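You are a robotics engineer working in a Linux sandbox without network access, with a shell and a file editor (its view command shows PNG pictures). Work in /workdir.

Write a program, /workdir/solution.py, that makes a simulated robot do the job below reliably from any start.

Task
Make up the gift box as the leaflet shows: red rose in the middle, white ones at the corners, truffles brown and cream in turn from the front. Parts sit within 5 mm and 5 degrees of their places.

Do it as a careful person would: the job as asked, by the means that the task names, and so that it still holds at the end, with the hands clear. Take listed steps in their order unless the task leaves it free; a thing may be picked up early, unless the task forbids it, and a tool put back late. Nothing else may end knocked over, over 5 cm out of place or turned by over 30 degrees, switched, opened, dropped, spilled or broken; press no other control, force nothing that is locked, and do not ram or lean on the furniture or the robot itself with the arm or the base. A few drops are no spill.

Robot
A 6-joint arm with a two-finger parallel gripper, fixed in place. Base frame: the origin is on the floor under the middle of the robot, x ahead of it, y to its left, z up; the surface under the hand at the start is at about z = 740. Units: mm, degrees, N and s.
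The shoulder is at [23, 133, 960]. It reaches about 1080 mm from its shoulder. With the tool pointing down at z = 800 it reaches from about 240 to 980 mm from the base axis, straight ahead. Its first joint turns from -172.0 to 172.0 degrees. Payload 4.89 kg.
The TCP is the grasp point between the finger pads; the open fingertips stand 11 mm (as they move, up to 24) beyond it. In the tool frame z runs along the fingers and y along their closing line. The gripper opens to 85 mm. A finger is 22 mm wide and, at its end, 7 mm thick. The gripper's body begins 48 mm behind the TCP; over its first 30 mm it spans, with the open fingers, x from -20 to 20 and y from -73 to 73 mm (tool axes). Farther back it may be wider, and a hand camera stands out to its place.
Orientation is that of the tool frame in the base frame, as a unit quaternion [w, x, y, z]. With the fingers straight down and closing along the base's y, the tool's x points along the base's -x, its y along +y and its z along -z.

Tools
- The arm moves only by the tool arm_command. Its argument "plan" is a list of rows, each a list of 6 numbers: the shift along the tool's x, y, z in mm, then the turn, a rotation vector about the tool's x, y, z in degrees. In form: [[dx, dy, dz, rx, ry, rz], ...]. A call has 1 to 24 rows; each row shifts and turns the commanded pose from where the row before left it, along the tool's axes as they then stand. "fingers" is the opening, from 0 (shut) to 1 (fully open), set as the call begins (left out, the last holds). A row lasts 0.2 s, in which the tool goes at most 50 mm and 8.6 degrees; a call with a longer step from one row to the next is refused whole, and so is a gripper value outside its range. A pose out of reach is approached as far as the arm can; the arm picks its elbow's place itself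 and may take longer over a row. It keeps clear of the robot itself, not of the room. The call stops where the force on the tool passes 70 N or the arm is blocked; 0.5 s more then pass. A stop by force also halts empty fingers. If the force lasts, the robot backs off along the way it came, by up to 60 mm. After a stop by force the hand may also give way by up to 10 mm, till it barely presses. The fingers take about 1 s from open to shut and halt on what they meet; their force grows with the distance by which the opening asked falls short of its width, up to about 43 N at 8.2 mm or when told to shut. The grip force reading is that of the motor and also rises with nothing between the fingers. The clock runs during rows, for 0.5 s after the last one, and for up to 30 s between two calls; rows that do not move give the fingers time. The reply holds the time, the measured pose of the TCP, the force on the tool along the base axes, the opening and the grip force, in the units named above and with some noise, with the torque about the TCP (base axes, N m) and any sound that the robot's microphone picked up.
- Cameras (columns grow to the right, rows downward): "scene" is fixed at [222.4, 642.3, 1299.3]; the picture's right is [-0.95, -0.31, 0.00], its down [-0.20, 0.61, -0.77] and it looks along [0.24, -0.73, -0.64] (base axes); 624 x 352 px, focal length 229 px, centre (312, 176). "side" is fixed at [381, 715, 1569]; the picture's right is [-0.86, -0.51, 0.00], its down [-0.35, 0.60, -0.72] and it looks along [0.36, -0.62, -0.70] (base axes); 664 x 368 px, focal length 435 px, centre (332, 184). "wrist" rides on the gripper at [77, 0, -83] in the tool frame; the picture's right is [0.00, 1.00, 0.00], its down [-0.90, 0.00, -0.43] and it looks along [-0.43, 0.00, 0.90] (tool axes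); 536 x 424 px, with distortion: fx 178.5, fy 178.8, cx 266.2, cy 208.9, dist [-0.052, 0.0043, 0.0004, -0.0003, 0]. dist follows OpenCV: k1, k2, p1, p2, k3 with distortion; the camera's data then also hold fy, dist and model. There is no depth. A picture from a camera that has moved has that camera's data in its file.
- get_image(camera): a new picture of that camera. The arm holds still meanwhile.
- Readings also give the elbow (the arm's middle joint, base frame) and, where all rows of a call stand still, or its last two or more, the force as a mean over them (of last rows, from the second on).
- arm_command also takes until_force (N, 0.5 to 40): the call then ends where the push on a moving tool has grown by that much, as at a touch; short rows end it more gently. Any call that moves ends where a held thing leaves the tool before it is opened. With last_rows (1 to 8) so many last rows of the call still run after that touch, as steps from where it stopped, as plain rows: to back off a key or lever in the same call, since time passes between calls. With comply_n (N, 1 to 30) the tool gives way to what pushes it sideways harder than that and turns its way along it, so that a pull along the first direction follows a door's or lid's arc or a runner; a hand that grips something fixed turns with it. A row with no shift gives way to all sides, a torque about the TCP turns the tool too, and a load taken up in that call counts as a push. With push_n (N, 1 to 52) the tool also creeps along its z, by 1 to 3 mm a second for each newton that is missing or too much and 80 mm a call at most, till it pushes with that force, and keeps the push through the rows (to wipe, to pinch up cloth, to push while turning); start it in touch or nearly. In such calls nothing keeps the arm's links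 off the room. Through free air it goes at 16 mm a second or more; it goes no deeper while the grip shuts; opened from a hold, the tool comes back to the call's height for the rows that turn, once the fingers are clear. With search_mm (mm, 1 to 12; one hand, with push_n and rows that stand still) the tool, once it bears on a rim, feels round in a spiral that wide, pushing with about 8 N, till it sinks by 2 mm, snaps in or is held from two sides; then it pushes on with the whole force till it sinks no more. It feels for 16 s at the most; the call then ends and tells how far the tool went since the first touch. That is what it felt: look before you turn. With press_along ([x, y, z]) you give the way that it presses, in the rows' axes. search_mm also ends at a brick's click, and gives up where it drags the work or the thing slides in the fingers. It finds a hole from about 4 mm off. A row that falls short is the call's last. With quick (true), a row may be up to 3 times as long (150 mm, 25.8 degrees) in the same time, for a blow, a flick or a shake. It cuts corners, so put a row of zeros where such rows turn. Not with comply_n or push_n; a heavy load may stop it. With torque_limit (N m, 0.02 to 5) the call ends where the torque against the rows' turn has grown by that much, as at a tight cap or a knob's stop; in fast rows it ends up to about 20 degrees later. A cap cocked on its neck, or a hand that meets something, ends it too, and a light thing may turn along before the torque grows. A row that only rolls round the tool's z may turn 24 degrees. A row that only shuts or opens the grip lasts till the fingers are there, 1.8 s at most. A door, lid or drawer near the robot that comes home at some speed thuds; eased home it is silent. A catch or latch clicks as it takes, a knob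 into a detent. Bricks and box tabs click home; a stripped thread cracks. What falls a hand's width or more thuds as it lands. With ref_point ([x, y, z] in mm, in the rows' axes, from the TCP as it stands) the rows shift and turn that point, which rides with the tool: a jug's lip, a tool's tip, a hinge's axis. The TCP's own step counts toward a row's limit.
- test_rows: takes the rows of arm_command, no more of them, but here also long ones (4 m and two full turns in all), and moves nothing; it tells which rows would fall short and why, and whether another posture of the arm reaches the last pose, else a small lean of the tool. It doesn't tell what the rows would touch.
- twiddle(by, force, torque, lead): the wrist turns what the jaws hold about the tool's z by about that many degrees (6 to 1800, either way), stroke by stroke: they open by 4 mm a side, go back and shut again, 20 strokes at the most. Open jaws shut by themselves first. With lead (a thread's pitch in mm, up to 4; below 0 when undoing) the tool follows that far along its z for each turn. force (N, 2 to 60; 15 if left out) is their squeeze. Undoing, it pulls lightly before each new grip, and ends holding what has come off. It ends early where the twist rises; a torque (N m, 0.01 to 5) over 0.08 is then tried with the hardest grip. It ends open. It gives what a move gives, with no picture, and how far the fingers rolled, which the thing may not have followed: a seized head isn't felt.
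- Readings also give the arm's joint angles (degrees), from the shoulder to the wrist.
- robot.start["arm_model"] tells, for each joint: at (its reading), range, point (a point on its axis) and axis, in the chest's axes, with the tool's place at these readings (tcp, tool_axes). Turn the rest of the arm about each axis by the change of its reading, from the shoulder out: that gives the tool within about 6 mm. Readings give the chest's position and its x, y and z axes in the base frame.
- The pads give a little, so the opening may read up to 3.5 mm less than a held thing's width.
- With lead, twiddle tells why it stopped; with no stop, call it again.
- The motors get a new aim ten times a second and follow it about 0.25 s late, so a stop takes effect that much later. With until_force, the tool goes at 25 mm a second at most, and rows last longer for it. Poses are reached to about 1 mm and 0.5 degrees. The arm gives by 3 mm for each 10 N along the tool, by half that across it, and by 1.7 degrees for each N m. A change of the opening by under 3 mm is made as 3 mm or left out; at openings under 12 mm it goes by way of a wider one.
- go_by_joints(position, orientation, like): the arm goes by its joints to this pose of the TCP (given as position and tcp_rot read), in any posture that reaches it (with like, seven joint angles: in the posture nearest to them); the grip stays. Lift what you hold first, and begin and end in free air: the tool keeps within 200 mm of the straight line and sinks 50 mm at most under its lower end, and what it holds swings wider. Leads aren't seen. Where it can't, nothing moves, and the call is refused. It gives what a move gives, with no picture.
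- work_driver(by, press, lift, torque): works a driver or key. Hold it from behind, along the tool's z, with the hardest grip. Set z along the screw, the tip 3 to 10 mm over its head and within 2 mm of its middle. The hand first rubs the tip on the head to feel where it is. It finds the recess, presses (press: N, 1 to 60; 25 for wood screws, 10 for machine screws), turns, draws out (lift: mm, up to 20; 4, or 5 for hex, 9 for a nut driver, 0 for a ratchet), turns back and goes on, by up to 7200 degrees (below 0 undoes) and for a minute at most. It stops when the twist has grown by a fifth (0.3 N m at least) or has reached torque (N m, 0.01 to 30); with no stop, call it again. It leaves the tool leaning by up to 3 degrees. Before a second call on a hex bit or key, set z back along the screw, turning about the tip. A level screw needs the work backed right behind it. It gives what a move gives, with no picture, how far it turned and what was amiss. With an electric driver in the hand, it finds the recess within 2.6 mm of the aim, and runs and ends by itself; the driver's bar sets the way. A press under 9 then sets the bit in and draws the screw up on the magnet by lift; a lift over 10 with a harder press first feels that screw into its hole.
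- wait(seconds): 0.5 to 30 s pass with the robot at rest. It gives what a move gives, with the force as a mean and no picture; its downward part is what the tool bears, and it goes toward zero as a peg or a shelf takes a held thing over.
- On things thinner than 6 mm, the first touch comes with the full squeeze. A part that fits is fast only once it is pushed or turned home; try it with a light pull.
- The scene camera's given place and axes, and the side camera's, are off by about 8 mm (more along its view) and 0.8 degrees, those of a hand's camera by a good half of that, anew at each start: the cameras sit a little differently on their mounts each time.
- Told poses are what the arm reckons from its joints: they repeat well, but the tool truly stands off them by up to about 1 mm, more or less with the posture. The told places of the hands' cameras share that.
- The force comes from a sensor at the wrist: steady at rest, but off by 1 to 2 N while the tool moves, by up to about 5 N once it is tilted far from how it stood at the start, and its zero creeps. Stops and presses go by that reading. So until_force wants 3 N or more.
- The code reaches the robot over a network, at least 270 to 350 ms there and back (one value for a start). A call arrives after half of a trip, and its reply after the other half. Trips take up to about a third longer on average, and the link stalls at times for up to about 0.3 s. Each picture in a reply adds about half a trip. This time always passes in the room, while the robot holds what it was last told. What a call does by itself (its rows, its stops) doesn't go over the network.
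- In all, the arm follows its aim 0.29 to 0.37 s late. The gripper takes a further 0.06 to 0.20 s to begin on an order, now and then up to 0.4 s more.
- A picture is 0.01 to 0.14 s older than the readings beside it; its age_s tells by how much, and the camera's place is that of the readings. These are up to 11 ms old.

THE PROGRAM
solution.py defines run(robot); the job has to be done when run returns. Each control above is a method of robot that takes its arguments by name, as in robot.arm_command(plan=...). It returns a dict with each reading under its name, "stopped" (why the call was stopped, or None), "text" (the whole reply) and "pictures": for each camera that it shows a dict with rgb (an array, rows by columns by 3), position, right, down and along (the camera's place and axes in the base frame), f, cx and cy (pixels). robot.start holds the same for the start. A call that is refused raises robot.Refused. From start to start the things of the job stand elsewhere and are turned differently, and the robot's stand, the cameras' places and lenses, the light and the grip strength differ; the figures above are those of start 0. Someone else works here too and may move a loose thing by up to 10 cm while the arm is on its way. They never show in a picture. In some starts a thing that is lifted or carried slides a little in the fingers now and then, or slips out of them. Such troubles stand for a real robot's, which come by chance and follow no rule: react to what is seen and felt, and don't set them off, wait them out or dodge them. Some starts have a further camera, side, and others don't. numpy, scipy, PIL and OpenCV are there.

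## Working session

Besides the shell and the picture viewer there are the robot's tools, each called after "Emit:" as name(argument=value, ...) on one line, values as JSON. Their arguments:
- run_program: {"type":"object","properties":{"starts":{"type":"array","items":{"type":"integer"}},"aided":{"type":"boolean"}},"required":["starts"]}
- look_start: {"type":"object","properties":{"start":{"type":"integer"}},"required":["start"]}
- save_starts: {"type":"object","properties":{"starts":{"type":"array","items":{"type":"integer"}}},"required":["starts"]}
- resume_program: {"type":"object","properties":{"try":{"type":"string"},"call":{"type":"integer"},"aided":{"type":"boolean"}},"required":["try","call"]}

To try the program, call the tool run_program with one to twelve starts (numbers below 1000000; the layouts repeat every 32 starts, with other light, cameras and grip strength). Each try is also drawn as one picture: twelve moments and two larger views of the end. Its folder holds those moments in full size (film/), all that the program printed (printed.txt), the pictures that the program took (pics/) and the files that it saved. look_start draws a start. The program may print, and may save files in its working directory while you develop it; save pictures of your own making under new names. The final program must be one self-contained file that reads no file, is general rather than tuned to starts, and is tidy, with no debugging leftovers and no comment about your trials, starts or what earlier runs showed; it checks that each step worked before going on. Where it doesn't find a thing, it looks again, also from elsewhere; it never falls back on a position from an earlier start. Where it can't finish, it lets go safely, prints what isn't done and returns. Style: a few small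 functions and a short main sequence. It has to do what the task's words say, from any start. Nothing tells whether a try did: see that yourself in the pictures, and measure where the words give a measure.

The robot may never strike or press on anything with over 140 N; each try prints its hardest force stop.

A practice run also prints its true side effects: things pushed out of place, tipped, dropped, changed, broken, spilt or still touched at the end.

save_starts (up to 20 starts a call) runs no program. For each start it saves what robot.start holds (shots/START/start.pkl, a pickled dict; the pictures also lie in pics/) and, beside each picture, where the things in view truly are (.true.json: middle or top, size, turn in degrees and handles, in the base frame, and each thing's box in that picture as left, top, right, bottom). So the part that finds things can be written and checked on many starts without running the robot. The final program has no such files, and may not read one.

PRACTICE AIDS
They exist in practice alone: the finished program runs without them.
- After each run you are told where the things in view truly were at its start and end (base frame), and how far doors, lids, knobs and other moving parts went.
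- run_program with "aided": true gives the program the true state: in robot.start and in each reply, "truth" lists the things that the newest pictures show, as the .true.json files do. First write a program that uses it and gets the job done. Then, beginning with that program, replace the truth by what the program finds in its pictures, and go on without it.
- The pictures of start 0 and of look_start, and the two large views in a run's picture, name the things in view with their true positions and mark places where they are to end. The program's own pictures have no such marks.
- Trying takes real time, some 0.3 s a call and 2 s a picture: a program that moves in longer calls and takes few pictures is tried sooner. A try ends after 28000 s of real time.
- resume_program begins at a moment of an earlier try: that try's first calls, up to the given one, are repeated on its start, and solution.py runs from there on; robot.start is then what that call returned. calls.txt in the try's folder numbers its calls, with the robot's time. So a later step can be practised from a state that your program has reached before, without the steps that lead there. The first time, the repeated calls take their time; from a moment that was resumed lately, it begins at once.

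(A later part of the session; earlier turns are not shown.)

View /workdir/tmp/a.png

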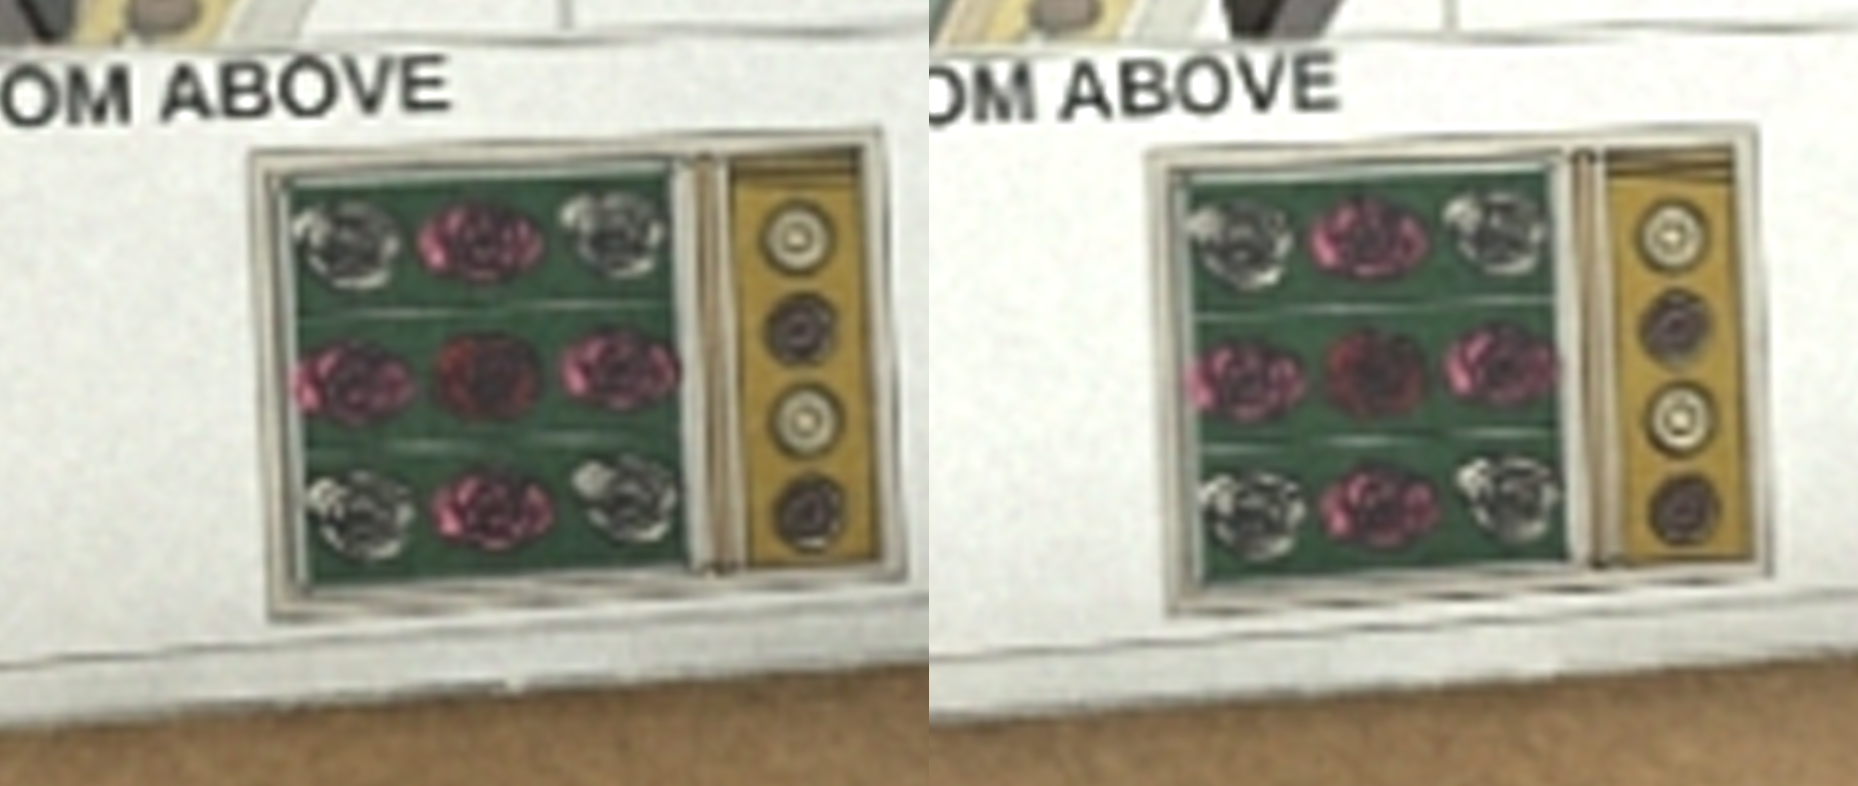

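Emit:
resume_program(try="runs/006_start0", call=37, aided=true)

```text
start 0: the program ran to its end; ended at 244 s after 102 calls; force stops 0; side effects: none; picture: runs/007_start0/film.png
truly, at the start (base frame, mm): wooden gift box middle [757.0, 39.0, 770.0], turned -90.0 degrees; plywood divider middle [603.0, 87.0, 771.0], turned 14.0 degrees; plastic liner middle [646.0, -205.0, 758.0], turned -91.0 degrees; foam bar middle [849.0, -140.0, 762.0], turned -1.0 degrees; foam bar middle [906.0, -274.0, 762.0], turned -30.0 degrees; foam bar middle [881.0, -438.0, 762.0], turned -51.0 degrees; short rose middle [760.0, 441.0, 795.0], turned -70.0 degrees; short rose middle [831.0, 469.0, 795.0], turned -30.0 degrees; short rose middle [740.0, 274.0, 795.0], turned 10.0 degrees; short rose middle [810.0, 300.0, 795.0], turned 50.0 degrees; short rose middle [884.0, 324.0, 795.0], turned 90.0 degrees; short rose middle [686.0, 414.0, 795.0], turned 130.0 degrees; short rose middle [855.0, 395.0, 795.0], turned 170.0 degrees; short rose middle [714.0, 343.0, 795.0], turned -150.0 degrees; short rose middle [785.0, 369.0, 795.0], turned -110.0 degrees; truffle insert middle [640.0, -478.0, 765.0], turned 133.0 degrees
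truly, at the end (base frame, mm): wooden gift box middle [756.0, 36.0, 770.0], turned -90.0 degrees; plywood divider middle [757.0, -20.0, 773.0], turned -90.0 degrees; plastic liner middle [758.0, 75.0, 766.0], turned -90.0 degrees; foam bar middle [811.0, 77.0, 790.0], turned 90.0 degrees; foam bar middle [701.0, 74.0, 774.0], turned 90.0 degrees; foam bar middle [850.0, -423.0, 762.0], turned -51.0 degrees; short rose middle [760.0, 441.0, 795.0], turned -70.0 degrees; short rose middle [831.0, 469.0, 795.0], turned -30.0 degrees; short rose middle [740.0, 274.0, 795.0], turned 10.0 degrees; short rose middle [810.0, 300.0, 795.0], turned 50.0 degrees; short rose middle [884.0, 324.0, 795.0], turned 90.0 degrees; short rose middle [686.0, 414.0, 795.0], turned 130.0 degrees; short rose middle [855.0, 395.0, 795.0], turned 170.0 degrees; short rose middle [714.0, 343.0, 795.0], turned -150.0 degrees; short rose middle [785.0, 369.0, 795.0], turned -110.0 degrees; truffle insert middle [757.0, -57.0, 773.0], turned -90.0 degrees
os t 205.4 []
PROFILE 9 -9.0 6.0
go [716.  180.5 832. ] err [-0.2  0.  -0.4] [0.1 0.  0. ] F [0.5, 0.4, 0.0] gap 0.0 30.7  t 206.6 []
go [716.5 181.5 832. ] err [ 0.   0.4 -0.5] [0.1 0.  0. ] F [0.2, 0.3, -0.2] gap 0.0 30.7  t 207.8 []
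go [716.5 181.5 785. ] err [-0.4  1.  30.6] [0.1 0.  0. ] F [-0.2, 3.3, -0.7] gap 0.0 30.8 stopped in row 11: the force on the tool changed by as much as was asked; the commanded po t 210.8 []
PROFILE 10 -11.0 8.5
go [716.1 182.5 832. ] err [ 0.  -1.1  0. ] [0. 0. 0.] F [0.1, 0.3, -0.6] gap 0.0 30.5  t 212.0 []
go [716.5 182.5 832. ] err [-0.3 -1.   0.2] [0. 0. 0.] F [-0.2, 0.0, -0.9] gap 0.0 30.8  t 213.2 []
go [716.5 182.5 785. ] err [ 0.5 -1.2 33.1] [-0.1 -0.  -0. ] F [-0.2, 0.2, 0.4] gap 0.0 31.0 stopped in row 10: the force on the tool changed by as much as was asked; the commanded po t 216.0 []
PROFILE 11 -9.800000000000011 6.0
go [717.  181.3 832. ] err [-0.3  0.2 -0.2] [0.1 0.  0. ] F [-0.5, 0.2, 0.2] gap 0.0 31.4  t 217.2 []
go [716.5 183.5 832. ] err [-0.3 -0.3  0.3] [ 0.1 -0.1 -0. ] F [-0.4, 0.1, 0.0] gap 0.0 30.9  t 218.3 []
go [716.5 183.5 785. ] err [0.1 0.1 8.5] [0.1 0.  0. ] F [-0.2, 0.2, -0.1] gap 0.0 30.6 stopped in row 22: the force on the tool changed by as much as was asked; the commanded po t 223.6 []
PROFILE 12 -12.099999999999994 30.600000000000023
go [716.6 183.6 832. ] err [-0.3  0.2 -0.2] [ 0.  -0.1 -0. ] F [-0.2, 0.5, -0.2] gap 0.0 30.9  t 224.7 []
go [716.5 184.5 832. ] err [-0.2  0.4 -0.2] [0. 0. 0.] F [-0.2, 0.4, -0.1] gap 0.0 30.6  t 225.9 []
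go [716.5 184.5 785. ] err [0.  0.2 0.9] [-0.1 -0.  -0. ] F [-0.2, 0.9, 0.3] gap 0.0 31.1 stopped in row 24: the force on the tool changed by as much as was asked; the commanded po t 231.9 []
PROFILE 13 -13.199999999999989 38.200000000000045
go [716.5 184.7 832. ] err [-0.9 -0.3 -0.5] [ 0.1 -0.1 -0. ] F [-0.3, 0.6, -0.1] gap 0.0 30.8  t 233.2 []
go [716.5 186.5 832. ] err [-0.1 -0.1 -0.3] [0.1 0.  0. ] F [-0.3, 0.6, -0.2] gap 0.0 30.9  t 234.5 []
go [716.5 186.5 785. ] err [-0.5  0.2  0. ] [0. 0. 0.] F [0.0, 0.8, 0.1] gap 0.0 31.0 stopped in row 24: the force on the tool changed by as much as was asked; the commanded po t 240.7 []
PROFILE 15 -15.199999999999989 39.10000000000002
go [716.  186.7 832. ] err [-0.2 -0.1 -0.3] [ 0.1 -0.1 -0. ] F [-0.5, 0.2, -0.5] gap 0.0 30.6  t 242.1 []
go [716.  186.7 900. ] err [ 0.2 -0.2 -0.2] [ 0.1 -0.1 -0. ] F [-0.2, 0.1, -0.6] gap 0.0 30.9  t 243.5 []
   TRUTH wooden gift box [756.0, 36.0, 770.0] -90.0 0 [740.0, 800.0]
```

```bash
cd /workdir; ls; ls runs runs/007_start0; cat runs/007_start0/printed.txt | head -120; cat solution.py
```

```text
dev
pics
runs
shots
solution.py
start0
tmp
runs:
002_start1
004_start0
005_start0
006_start0
007_start0

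runs/007_start0:
calls.txt
film
film.png
pics
printed.txt
solution.py
go [800.   0. 900.] err [-0.5  0.3  0.1] [0.  0.1 0. ] F [-0.6, 0.0, -0.4] gap 8.0 0.0  t 59.7 []
go [ 873.5 -141.4  900. ] err [-0.4  0.1  0.4] [-0.3  0.1 -0. ] F [0.3, -0.1, -0.2] gap 59.2 0.1  t 61.5 []
go [ 873.5 -141.4  830. ] err [-0.3  0.1  0.3] [-0.2 -0.1 -0.1] F [-0.1, 0.2, 0.3] gap 59.2 0.1  t 62.9 []
go [ 873.5 -141.4  796.3] err [-0.4 -0.1  0.8] [-0.1 -0.2 -0.1] F [-0.1, 0.6, 0.0] gap 59.2 0.0  t 65.7 []
grip 44 -> 47.6 15.8 F [-0.7, 0.3, 4.3] [ 873.3 -141.5  798.7] None t 68.4 []
wait [-0.92, 0.57, 3.87] [-0.05, -0.15, 0.05] 47.6 15.7
go [ 873.5 -141.4  900. ] err [-0.2 -0.1  0.8] [-0.1 -0.2 -0.1] F [0.1, -0.1, -1.6] gap 47.6 15.0  t 72.9 []
wait [-0.17, 0.16, -1.57] [-0.02, -0.06, -0.02] 47.6 15.4
   TRUTH foam bar [849.0, -141.0, 864.0] -1.0 0 [842.0, 886.0]
   TRUTH foam bar [906.0, -274.0, 762.0] -30.0 0 [740.0, 784.0]
   TRUTH foam bar [881.0, -438.0, 762.0] -51.0 0 [740.0, 784.0]
go [811.5 100.5 900. ] err [ 0.4  0.2 -0.2] [-0.1 -0.2 -0.3] F [-0.5, 0.3, -1.0] gap 47.6 15.0  t 78.7 []
go [811.5 100.5 860. ] err [0.8 0.3 0. ] [-0.  -0.2 -0.4] F [-0.1, 0.7, -1.1] gap 47.6 15.0  t 79.9 []
   TRUTH foam bar [812.0, 76.0, 823.0] 89.0 0 [801.0, 846.0]
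   TRUTH foam bar [906.0, -274.0, 762.0] -30.0 0 [740.0, 784.0]
   TRUTH foam bar [881.0, -438.0, 762.0] -51.0 0 [740.0, 784.0]
go [811.5 100.5 800. ] err [ 0.1 -0.3 41.5] [-0.1 -0.2 -0.4] F [-0.1, 0.1, -1.4] gap 47.6 14.8 stopped in row 9: the force on the tool changed by as much as was asked; the commanded pos t 83.0 []
wait [-0.12, 0.03, -1.39] [0.06, -0.02, 0.0] 47.6 14.8
   TRUTH foam bar [811.0, 76.0, 804.0] 90.0 2 [779.0, 830.0]
   TRUTH foam bar [906.0, -274.0, 762.0] -30.0 0 [740.0, 784.0]
   TRUTH foam bar [881.0, -438.0, 762.0] -51.0 0 [740.0, 784.0]
grip 58 -> 58.0 0.0 F [-0.1, 0.2, 0.0] [811.7 100.2 841.9] None t 86.7 []
go [811.6 100.2 900. ] err [0.1 0.  0.6] [-0.   0.   0.6] F [-0.2, 0.3, -0.3] gap 58.0 0.1  t 88.1 []
   TRUTH foam bar [812.0, 77.0, 790.0] 90.0 12 [752.0, 828.0]
   TRUTH foam bar [906.0, -274.0, 762.0] -30.0 0 [740.0, 784.0]
   TRUTH foam bar [881.0, -438.0, 762.0] -51.0 0 [740.0, 784.0]
go [ 905.5 -275.   900. ] err [2.2 0.8 0. ] [0.1 0.1 0.2] F [-0.3, 0.4, -0.1] gap 58.0 0.0  t 92.8 []
go [ 905.5 -275.   830. ] err [2.1 0.9 0.6] [0.1 0.1 0.3] F [-0.2, 0.3, 0.6] gap 58.0 0.0  t 94.2 []
go [ 905.5 -275.   796.3] err [2.2 1.2 0.6] [0.1 0.1 0.3] F [-0.5, 1.0, 0.1] gap 58.0 0.1  t 97.0 []
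grip 44 -> 48.0 14.4 F [-1.0, 0.0, 4.0] [ 907.6 -274.3  798.6] None t 99.0 []
wait [-1.19, -0.08, 3.23] [-0.1, -0.06, -0.04] 48.0 15.2
go [ 905.5 -275.   900. ] err [2.6 1.1 0.6] [0.1 0.1 0.3] F [-0.5, 0.7, -1.5] gap 47.6 14.6  t 103.5 []
wait [-0.3, 0.58, -1.27] [-0.08, 0.02, -0.01] 47.6 14.3
   TRUTH foam bar [812.0, 77.0, 790.0] 90.0 12 [752.0, 828.0]
   TRUTH foam bar [907.0, -274.0, 864.0] -30.0 0 [842.0, 886.0]
   TRUTH foam bar [881.0, -438.0, 762.0] -51.0 0 [740.0, 784.0]
go [701.5  75.5 900. ] err [0.2 0.2 1.8] [-0.1  0.2  0. ] F [-0.2, 0.5, -1.6] gap 47.6 14.2  t 109.8 []
go [701.5  75.5 860. ] err [0.5 0.1 1.4] [0.  0.3 0.5] F [-0.7, 1.0, -1.1] gap 47.6 14.7  t 111.0 []
   TRUTH foam bar [812.0, 77.0, 790.0] 90.0 12 [752.0, 828.0]
   TRUTH foam bar [701.0, 74.0, 825.0] 90.0 0 [803.0, 847.0]
   TRUTH foam bar [881.0, -438.0, 762.0] -51.0 0 [740.0, 784.0]
go [701.5  75.5 800. ] err [ 0.1  0.1 15.5] [0.  0.3 0.5] F [0.0, 0.4, 0.6] gap 47.6 14.7 stopped in row 18: the force on the tool changed by as much as was asked; the commanded po t 115.9 []
wait [-0.2, 0.32, 0.6] [-0.08, 0.0, 0.02] 47.6 14.2
   TRUTH foam bar [812.0, 77.0, 790.0] 90.0 12 [752.0, 828.0]
   TRUTH foam bar [701.0, 74.0, 779.0] 90.0 0 [757.0, 801.0]
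   TRUTH foam bar [881.0, -438.0, 762.0] -51.0 0 [740.0, 784.0]
grip 58 -> 58.4 0.0 F [1.7, 0.0, -0.1] [701.9  75.6 815.4] None t 119.6 []
go [701.6  75.6 900. ] err [-0.9 -0.3 -0.5] [ 0.  -0.2  0. ] F [-0.1, 0.5, 0.0] gap 58.4 0.1  t 121.0 []
   TRUTH foam bar [811.0, 77.0, 790.0] 90.0 12 [752.0, 828.0]
   TRUTH foam bar [701.0, 74.0, 774.0] 90.0 0 [752.0, 796.0]
   TRUTH foam bar [881.0, -438.0, 762.0] -51.0 0 [740.0, 784.0]
go [ 800. -400.  900.] err [-1.9 -0.8 -0.2] [ 0.3 -0.1 -0.2] F [-0.1, 0.6, -0.5] gap 0.0 34.0  t 125.5 []
go [ 870.9 -434.1  840.2] err [-1.6 -1.3  0.4] [-0.2 -0.  -0.1] F [-1.8, -0.4, -0.6] gap 0.0 33.6  t 127.3 []
go [ 870.9 -434.1  800.2] err [-1.2 -1.4 10.4] [-0.2 -0.1 -0.1] F [-1.7, -1.3, 0.4] gap 0.0 33.0 stopped in row 17: the force on the tool changed by as much as was asked; the commanded po t 131.6 []
go [ 869.7 -435.5  807.1] err [0.  0.1 2.8] [-0.1 -0.1  0.1] F [-2.6, -0.5, 3.7] gap 0.0 32.5  t 132.8 []
wait [-2.49, -0.45, 3.88] [0.17, -0.18, 0.14] 0.0 33.0
go [ 842.7 -422.5  807.1] err [ 0.8 -0.2  1.6] [-0.1 -0.3  0.1] F [0.2, -1.4, 2.5] gap 0.0 33.5  t 136.8 []
wait [0.05, -1.77, 2.72] [0.11, -0.21, 0.07] 0.0 32.8
   TRUTH foam bar [811.0, 77.0, 790.0] 90.0 12 [752.0, 828.0]
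   TRUTH foam bar [701.0, 74.0, 774.0] 90.0 0 [752.0, 796.0]
   TRUTH foam bar [867.0, -432.0, 761.0] -51.0 0 [739.0, 783.0]
go [ 815.7 -409.4  807.1] err [0.9 0.3 1.6] [-0.1 -0.3  0.1] F [-0.8, -2.2, 3.0] gap 0.0 32.9  t 140.5 []
wait [-0.64, -2.15, 2.83] [0.13, -0.32, 0.11] 0.0 33.0
   TRUTH foam bar [811.0, 77.0, 790.0] 90.0 12 [752.0, 828.0]
   TRUTH foam bar [701.0, 74.0, 774.0] 90.0 0 [752.0, 796.0]
   TRUTH foam bar [850.0, -423.0, 761.0] -51.0 0 [739.0, 783.0]
go [ 815.7 -409.4  880. ] err [-0.2 -0.1  0.5] [-0.   0.   0.1] F [-2.3, -0.9, 0.0] gap 0.0 33.7  t 144.2 []
go [ 800. -400.  900.] err [ 0.5  0.4 -0.6] [ 0.3 -0.2 -0.1] F [-0.3, 0.2, -0.2] gap 0.0 33.7  t 146.2 []
go [ 645.1 -473.7  900. ] err [-0.3  0.1 -0.3] [ 0.1 -0.4 -0. ] F [-0.1, 0.1, 0.3] gap 30.0 0.1  t 148.4 []
go [ 645.1 -473.7  820. ] err [0.1 0.6 0. ] [ 0.3 -0.1  0.1] F [-0.3, 0.5, 0.3] gap 30.0 0.0  t 149.8 []
go [ 645.1 -473.7  792. ] err [0.2 0.3 0.1] [ 0.2 -0.2  0.1] F [-0.2, 0.4, 0.3] gap 30.0 0.1  t 153.3 []
grip 0 -> 16.4 43.0 F [-0.2, 0.4, -0.1] [ 645.2 -473.3  792.1] None t 155.3 []
wait [-0.22, 0.38, 0.12] [-0.07, -0.07, 0.0] 16.4 42.4
go [ 645.1 -473.7  900. ] err [-0.  -0.2  0. ] [ 0.2 -0.2  0.1] F [-0.1, 0.1, -0.6] gap 16.4 42.8  t 159.4 []
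wait [-0.3, 0.21, -0.59] [-0.05, -0.06, 0.0] 16.4 42.3
   TRUTH truffle insert [640.0, -479.0, 873.0] 133.0 0 [847.0, 898.0]
go [ 700. -200.  900.] err [-0.5 -0.6  0.9] [ 0.   0.1 -0.2] F [-0.3, -0.2, -0.5] gap 16.4 43.3  t 165.0 []
go [748.8 -57.5 900. ] err [ 0.5 -0.5  1.9] [ 0.   0.  -0.3] F [-0.4, 0.5, -0.1] gap 16.4 43.2  t 168.4 []
go [748.8 -57.5 860. ] err [0.5 0.2 1.6] [ 0.   0.  -0.3] F [-0.4, 0.4, -0.8] gap 16.4 42.6  t 170.5 []
   TRUTH truffle insert [757.0, -58.0, 835.0] -90.0 0 [809.0, 860.0]
go [748.8 -57.5 790. ] err [ 1.3  0.5 10.1] [ 0.   0.2 -0.3] F [0.0, 0.6, 1.1] gap 16.4 42.5 stopped in row 24: the force on the tool changed by as much as was asked; the commanded po t 176.7 []
wait [-0.11, 0.55, 0.87] [-0.14, 0.04, 0.0] 16.4 42.9
   TRUTH truffle insert [757.0, -57.0, 773.0] -90.0 0 [748.0, 798.0]
grip 29 -> 29.2 0.1 F [-0.2, 0.6, 0.4] [750.1 -57.  800.2] None t 180.6 []
go [750.1 -57.  900. ] err [-0.6 -0.8 -0.3] [0. 0. 0.] F [-0.3, 0.2, 0.2] gap 29.2 0.0  t 182.2 []
   TRUTH truffle insert [757.0, -57.0, 773.0] -90.0 0 [748.0, 798.0]
go [756.5 197.5 900. ] err [-1.3 -0.5  1.4] [ 0.  -0.1  0.1] F [-0.2, 0.8, 0.3] gap 0.0 30.9  t 186.1 []
go [716.5 177.5 832. ] err [-1.3 -0.8  0.9] [ 0.1 -0.1  0.1] F [-0.4, 0.4, 0.1] gap 0.0 30.8  t 187.5 []
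go [716.5 177.5 785. ] err [-1.2 -0.3 33.6] [0.  0.  0.1] F [0.3, 0.8, 0.4] gap 0.0 30.4 stopped in row 9: the force on the tool changed by as much as was asked; the commanded pos t 190.2 []
PROFILE 6 -5.699999999999989 5.5
go [715.3 177.2 832. ] err [-0.5  0.  -0.4] [ 0.1 -0.1 -0. ] F [-0.3, 0.5, -0.4] gap 0.0 30.2  t 191.4 []
go [716.5 178.5 832. ] err [-0.8 -0.1 -0.1] [0.1 0.  0. ] F [-0.2, 0.7, -0.3] gap 0.0 31.3  t 192.6 []
go [716.5 178.5 785. ] err [-0.7 -0.3 33.4] [0. 0. 0.] F [0.3, 0.8, 0.8] gap 0.0 30.9 stopped in row 9: the force on the tool changed by as much as was asked; the commanded pos t 195.3 []
PROFILE 7 -6.699999999999989 5.7000000000000455
go [715.8 178.2 832. ] err [-0.2  0.3 -0.1] [0.1 0.  0. ] F [0.1, 0.2, -0.3] gap 0.0 30.7  t 196.4 []
go [716.5 179.5 832. ] err [-0.2  0.  -0.1] [0.1 0.  0. ] F [-0.2, 0.0, -0.2] gap 0.0 30.9  t 197.7 []
go [716.5 179.5 785. ] err [ 0.9  0.3 33.1] [0. 0. 0.] F [-0.1, 0.7, 0.6] gap 0.0 30.3 stopped in row 9: the force on the tool changed by as much as was asked; the commanded pos t 200.4 []
PROFILE 8 -8.300000000000011 6.0
go [717.4 179.8 832. ] err [-0.3  0.3 -0.5] [0.1 0.  0. ] F [-0.5, 0.3, -0.5] gap 0.0 30.9  t 201.6 []
go [716.5 180.5 832. ] err [-0.9  0.2  0.2] [ 0.1 -0.1 -0. ] F [0.7, 0.4, -0.5] gap 0.0 30.8  t 202.8 []
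go [716.5 180.5 785. ] err [-0.5  0.  33.1] [0. 0. 0.] F [-0.3, 0.4, 0.7] gap 0.0 30.9 stopped in row 9: the force on the tool changed by as much as was asked; the commanded pos t 205.4 []
PROFILE 9 -9.0 6.0
go [716.  180.5 832. ] err [-0.2  0.  -0.4] [0.1 0.  0. ] F [0.5, 0.4, 0.0] gap 0.0 30.7  t 206.6 []
go [716.5 181.5 832. ] err [ 0.   0.4 -0.5] [0.1 0.  0. ] F [0.2, 0.3, -0.2] gap 0.0 30.7  t 207.8 []
go [716.5 181.5 785. ] err [-0.4  1.  30.6] [0.1 0.  0. ] F [-0.2, 3.3, -0.7] gap 0.0 30.8 stopped in row 11: the force on the tool changed by as much as was asked; the commanded po t 210.8 []
PROFILE 10 -11.0 8.5
go [716.1 182.5 832. ] err [ 0.  -1.1  0. ] [0. 0. 0.] F [0.1, 0.3, -0.6] gap 0.0 30.5  t 212.0 []
go [716.5 182.5 832. ] err [-0.3 -1.   0.2] [0. 0. 0.] F [-0.2, 0.0, -0.9] gap 0.0 30.8  t 213.2 []
go [716.5 182.5 785. ] err [ 0.5 -1.2 33.1] [-0.1 -0.  -0. ] F [-0.2, 0.2, 0.4] gap 0.0 31.0 stopped in row 10: the force on the tool changed by as much as was asked; the commanded po t 216.0 []
PROFILE 11 -9.800000000000011 6.0
go [717.  181.3 832. ] err [-0.3  0.2 -0.2] [0.1 0.  0. ] F [-0.5, 0.2, 0.2] gap 0.0 31.4  t 217.2 []
go [716.5 183.5 832. ] err [-0.3 -0.3  0.3] [ 0.1 -0.1 -0. ] F [-0.4, 0.1, 0.0] gap 0.0 30.9  t 218.3 []
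go [716.5 183.5 785. ] err [0.1 0.1 8.5] [0.1 0.  0. ] F [-0.2, 0.2, -0.1] gap 0.0 30.6 stopped in row 22: the force on the tool changed by as much as was asked; the commanded po t 223.6 []
PROFILE 12 -12.099999999999994 30.600000000000023
go [716.6 183.6 832. ] err [-0.3  0.2 -0.2] [ 0.  -0.1 -0. ] F [-0.2, 0.5, -0.2] gap 0.0 30.9  t 224.7 []
go [716.5 184.5 832. ] err [-0.2  0.4 -0.2] [0. 0. 0.] F [-0.2, 0.4, -0.1] gap 0.0 30.6  t 225.9 []
go [716.5 184.5 785. ] err [0.  0.2 0.9] [-0.1 -0.  -0. ] F [-0.2, 0.9, 0.3] gap 0.0 31.1 stopped in row 24: the force on the tool changed by as much as was asked; the commanded po t 231.9 []
PROFILE 13 -13.199999999999989 38.200000000000045
go [716.5 184.7 832. ] err [-0.9 -0.3 -0.5] [ 0.1 -0.1 -0. ] F [-0.3, 0.6, -0.1] gap 0.0 30.8  t 233.2 []
go [716.5 186.5 832. ] err [-0.1 -0.1 -0.3] [0.1 0.  0. ] F [-0.3, 0.6, -0.2] gap 0.0 30.9  t 234.5 []
import numpy as np, cv2, pickle, json
from scipy.spatial.transform import Rotation as Rot
def Rq(q): return Rot.from_quat([q[1],q[2],q[3],q[0]]).as_matrix()
def Rz(a): return Rot.from_euler('z',a,degrees=True).as_matrix()
def Ry(a): return Rot.from_euler('y',a,degrees=True).as_matrix()
def Rx(a): return Rot.from_euler('x',a,degrees=True).as_matrix()
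DOWN=np.diag([-1.,1,-1])
def down(yaw=0,tilt=0,roll=0): return Rz(yaw)@Ry(-tilt)@Rx(roll)@DOWN
def tip(g): return np.interp(g,[0,10,25,40,55,70,85],[24.1,24.5,24.1,22.8,20.2,16.6,11.1])
class Arm:
    def __init__(s,robot):
        s.r=robot; s.take(robot.start); s.cp,s.cR=s.p,s.R; s.n=0
    def take(s,rep):
        s.rep=rep; s.p=np.array(rep['position'],float); s.R=Rq(rep['tcp_rot']); return rep
    def rows(s,p0,R0,p,R,step=45,turn=8):
        rv=Rot.from_matrix(R0.T@R).as_rotvec(degrees=True)
        n=max(1,int(np.ceil(max(np.linalg.norm(p-p0)/step,np.linalg.norm(rv)/turn))))
        out=[];Rc=R0
        for i in range(n):
            out.append([*(Rc.T@(p-p0)/n),*(rv/n)]); Rc=Rc@Rot.from_rotvec(rv/n,degrees=True).as_matrix()
        return [[float(x) for x in r] for r in out]
    def go(s,p,R=None,step=45,turn=8,**kw):
        p=np.array(p,float); R=s.cR if R is None else R
        rows=s.rows(s.cp,s.cR,p,R,step,turn)
        while rows:
            s.take(s.r.arm_command(plan=rows[:24],**kw)); rows=rows[24:]
            if s.rep['stopped']: break
        e=Rot.from_matrix(s.R@R.T).as_rotvec(degrees=True)
        if s.rep['stopped'] or np.linalg.norm(s.p-p)>4: s.cp,s.cR=s.p,s.R
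        else: s.cp,s.cR=p,R
        print('go',p.round(1),'err',(s.p-p).round(1),e.round(1),'F',s.rep['wrist_force'],'gap',s.rep['finger_gap'],s.rep['grasp_force'],(s.rep['stopped'] or '')[:90],'t',s.rep['time'],[k+str(v) for k,v in s.rep.items() if 'sound' in k])
        return s.rep
    def z(s,z,**kw): return s.go([*s.cp[:2],z],**kw)
    def grip(s,gap,n=1,**kw):
        s.take(s.r.arm_command(plan=[[0.]*6]*n,fingers=float(gap/85),**kw))
        print('grip',gap,'->',s.rep['finger_gap'],s.rep['grasp_force'],'F',s.rep['wrist_force'],s.p,s.rep['stopped'],'t',s.rep['time'],[k+str(v) for k,v in s.rep.items() if 'sound' in k])
        return s.rep
    def wait(s):
        r=s.take(s.r.wait(seconds=1)); print('wait',r['mean force'],r['moment'],r['finger_gap'],r['grasp_force'])
    def pic(s,c='wrist'):
        r=s.r.get_image(camera=c)
        return r['pictures'][c]
    def show(s,name):
        for t in s.r.get_image(camera='wrist').get('truth',[]):
            if name in t['name']: print('   TRUTH',t['name'],t['centre'],t['yaw'],t['tilt'],t['foot_top_z'])
B=np.array([756.5,37.5,0])
def box(x,y,z): return B+Rz(-90)@[x,y,z]
def run(robot):
    a=Arm(robot)
    a.go([800,0,900],down(0))
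    def bar(c,yaw,off,slot,ty,gap=59,depth=8):
        c=np.array([*c,0])+Rz(yaw)@[off,0,0]
        a.go([c[0],c[1],900],down(yaw),fingers=gap/85); a.z(830); a.z(784-depth+20.3,step=4,until_force=5); a.pic(); a.grip(44); a.wait(); a.pic()
        a.z(900,step=20); a.wait(); a.show('foam')
        a.go(box(-38+(off if ty<0 else -off),slot,900),down(ty)); a.z(860); a.show('foam')
        a.z(800,step=3,until_force=4); a.wait(); a.show('foam'); a.grip(58); a.z(900); a.show('foam')
    bar((848.5,-141),-1,25,55,90)
    bar((905.5,-275),-30,0,-55,90)
    a.go([800,-400,900],down(-26),fingers=0); 
    R=down(-26,28); t=np.array([881,-439,784.]); d=np.array([np.cos(-.45),np.sin(-.45),0])
    p=t-24*R[:,2]+[0,0,5]
    a.go(p+[0,0,30],R); a.go(p-[0,0,10],R,step=2,until_force=4)
    a.go(a.cp-[0,0,3.5]); a.wait()
    a.go(a.cp-30*d,step=6); a.wait(); a.show('foam')
    a.go(a.cp-30*d,step=30); a.wait(); a.show('foam')
    a.z(880); a.go([800,-400,900],down(0))
    # insert
    I=np.array([639.5,-479,0])+Rz(133)@[0,-7.7,0]
    a.go([I[0],I[1],900],down(-47),fingers=30/85); a.z(820); a.pic(); a.z(778-10+24,step=3,until_force=4); a.pic(); a.grip(0); a.wait()
    a.z(900,step=20); a.wait(); a.show('insert')
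    a.go([700,-200,900],down(0))
    a.go(box(95,-7.7,900),down(90)); a.z(860); a.show('insert')
    a.z(790,step=3,until_force=5); a.wait(); a.show('insert'); a.grip(29); a.z(900); a.show('insert')
    # finger profile on the box's left wall
    a.go(box(-160,0,900),down(0),fingers=0)
    for o in (6,7,8,9,10,11,12,13,15):
        a.go(box(-134-o,-40,832)); a.z(785,step=2,until_force=3); print('PROFILE',o,(B-a.p)[1]+134,800-(a.p[2]-24.1)); a.z(832)
    a.z(900); a.show('box')
```

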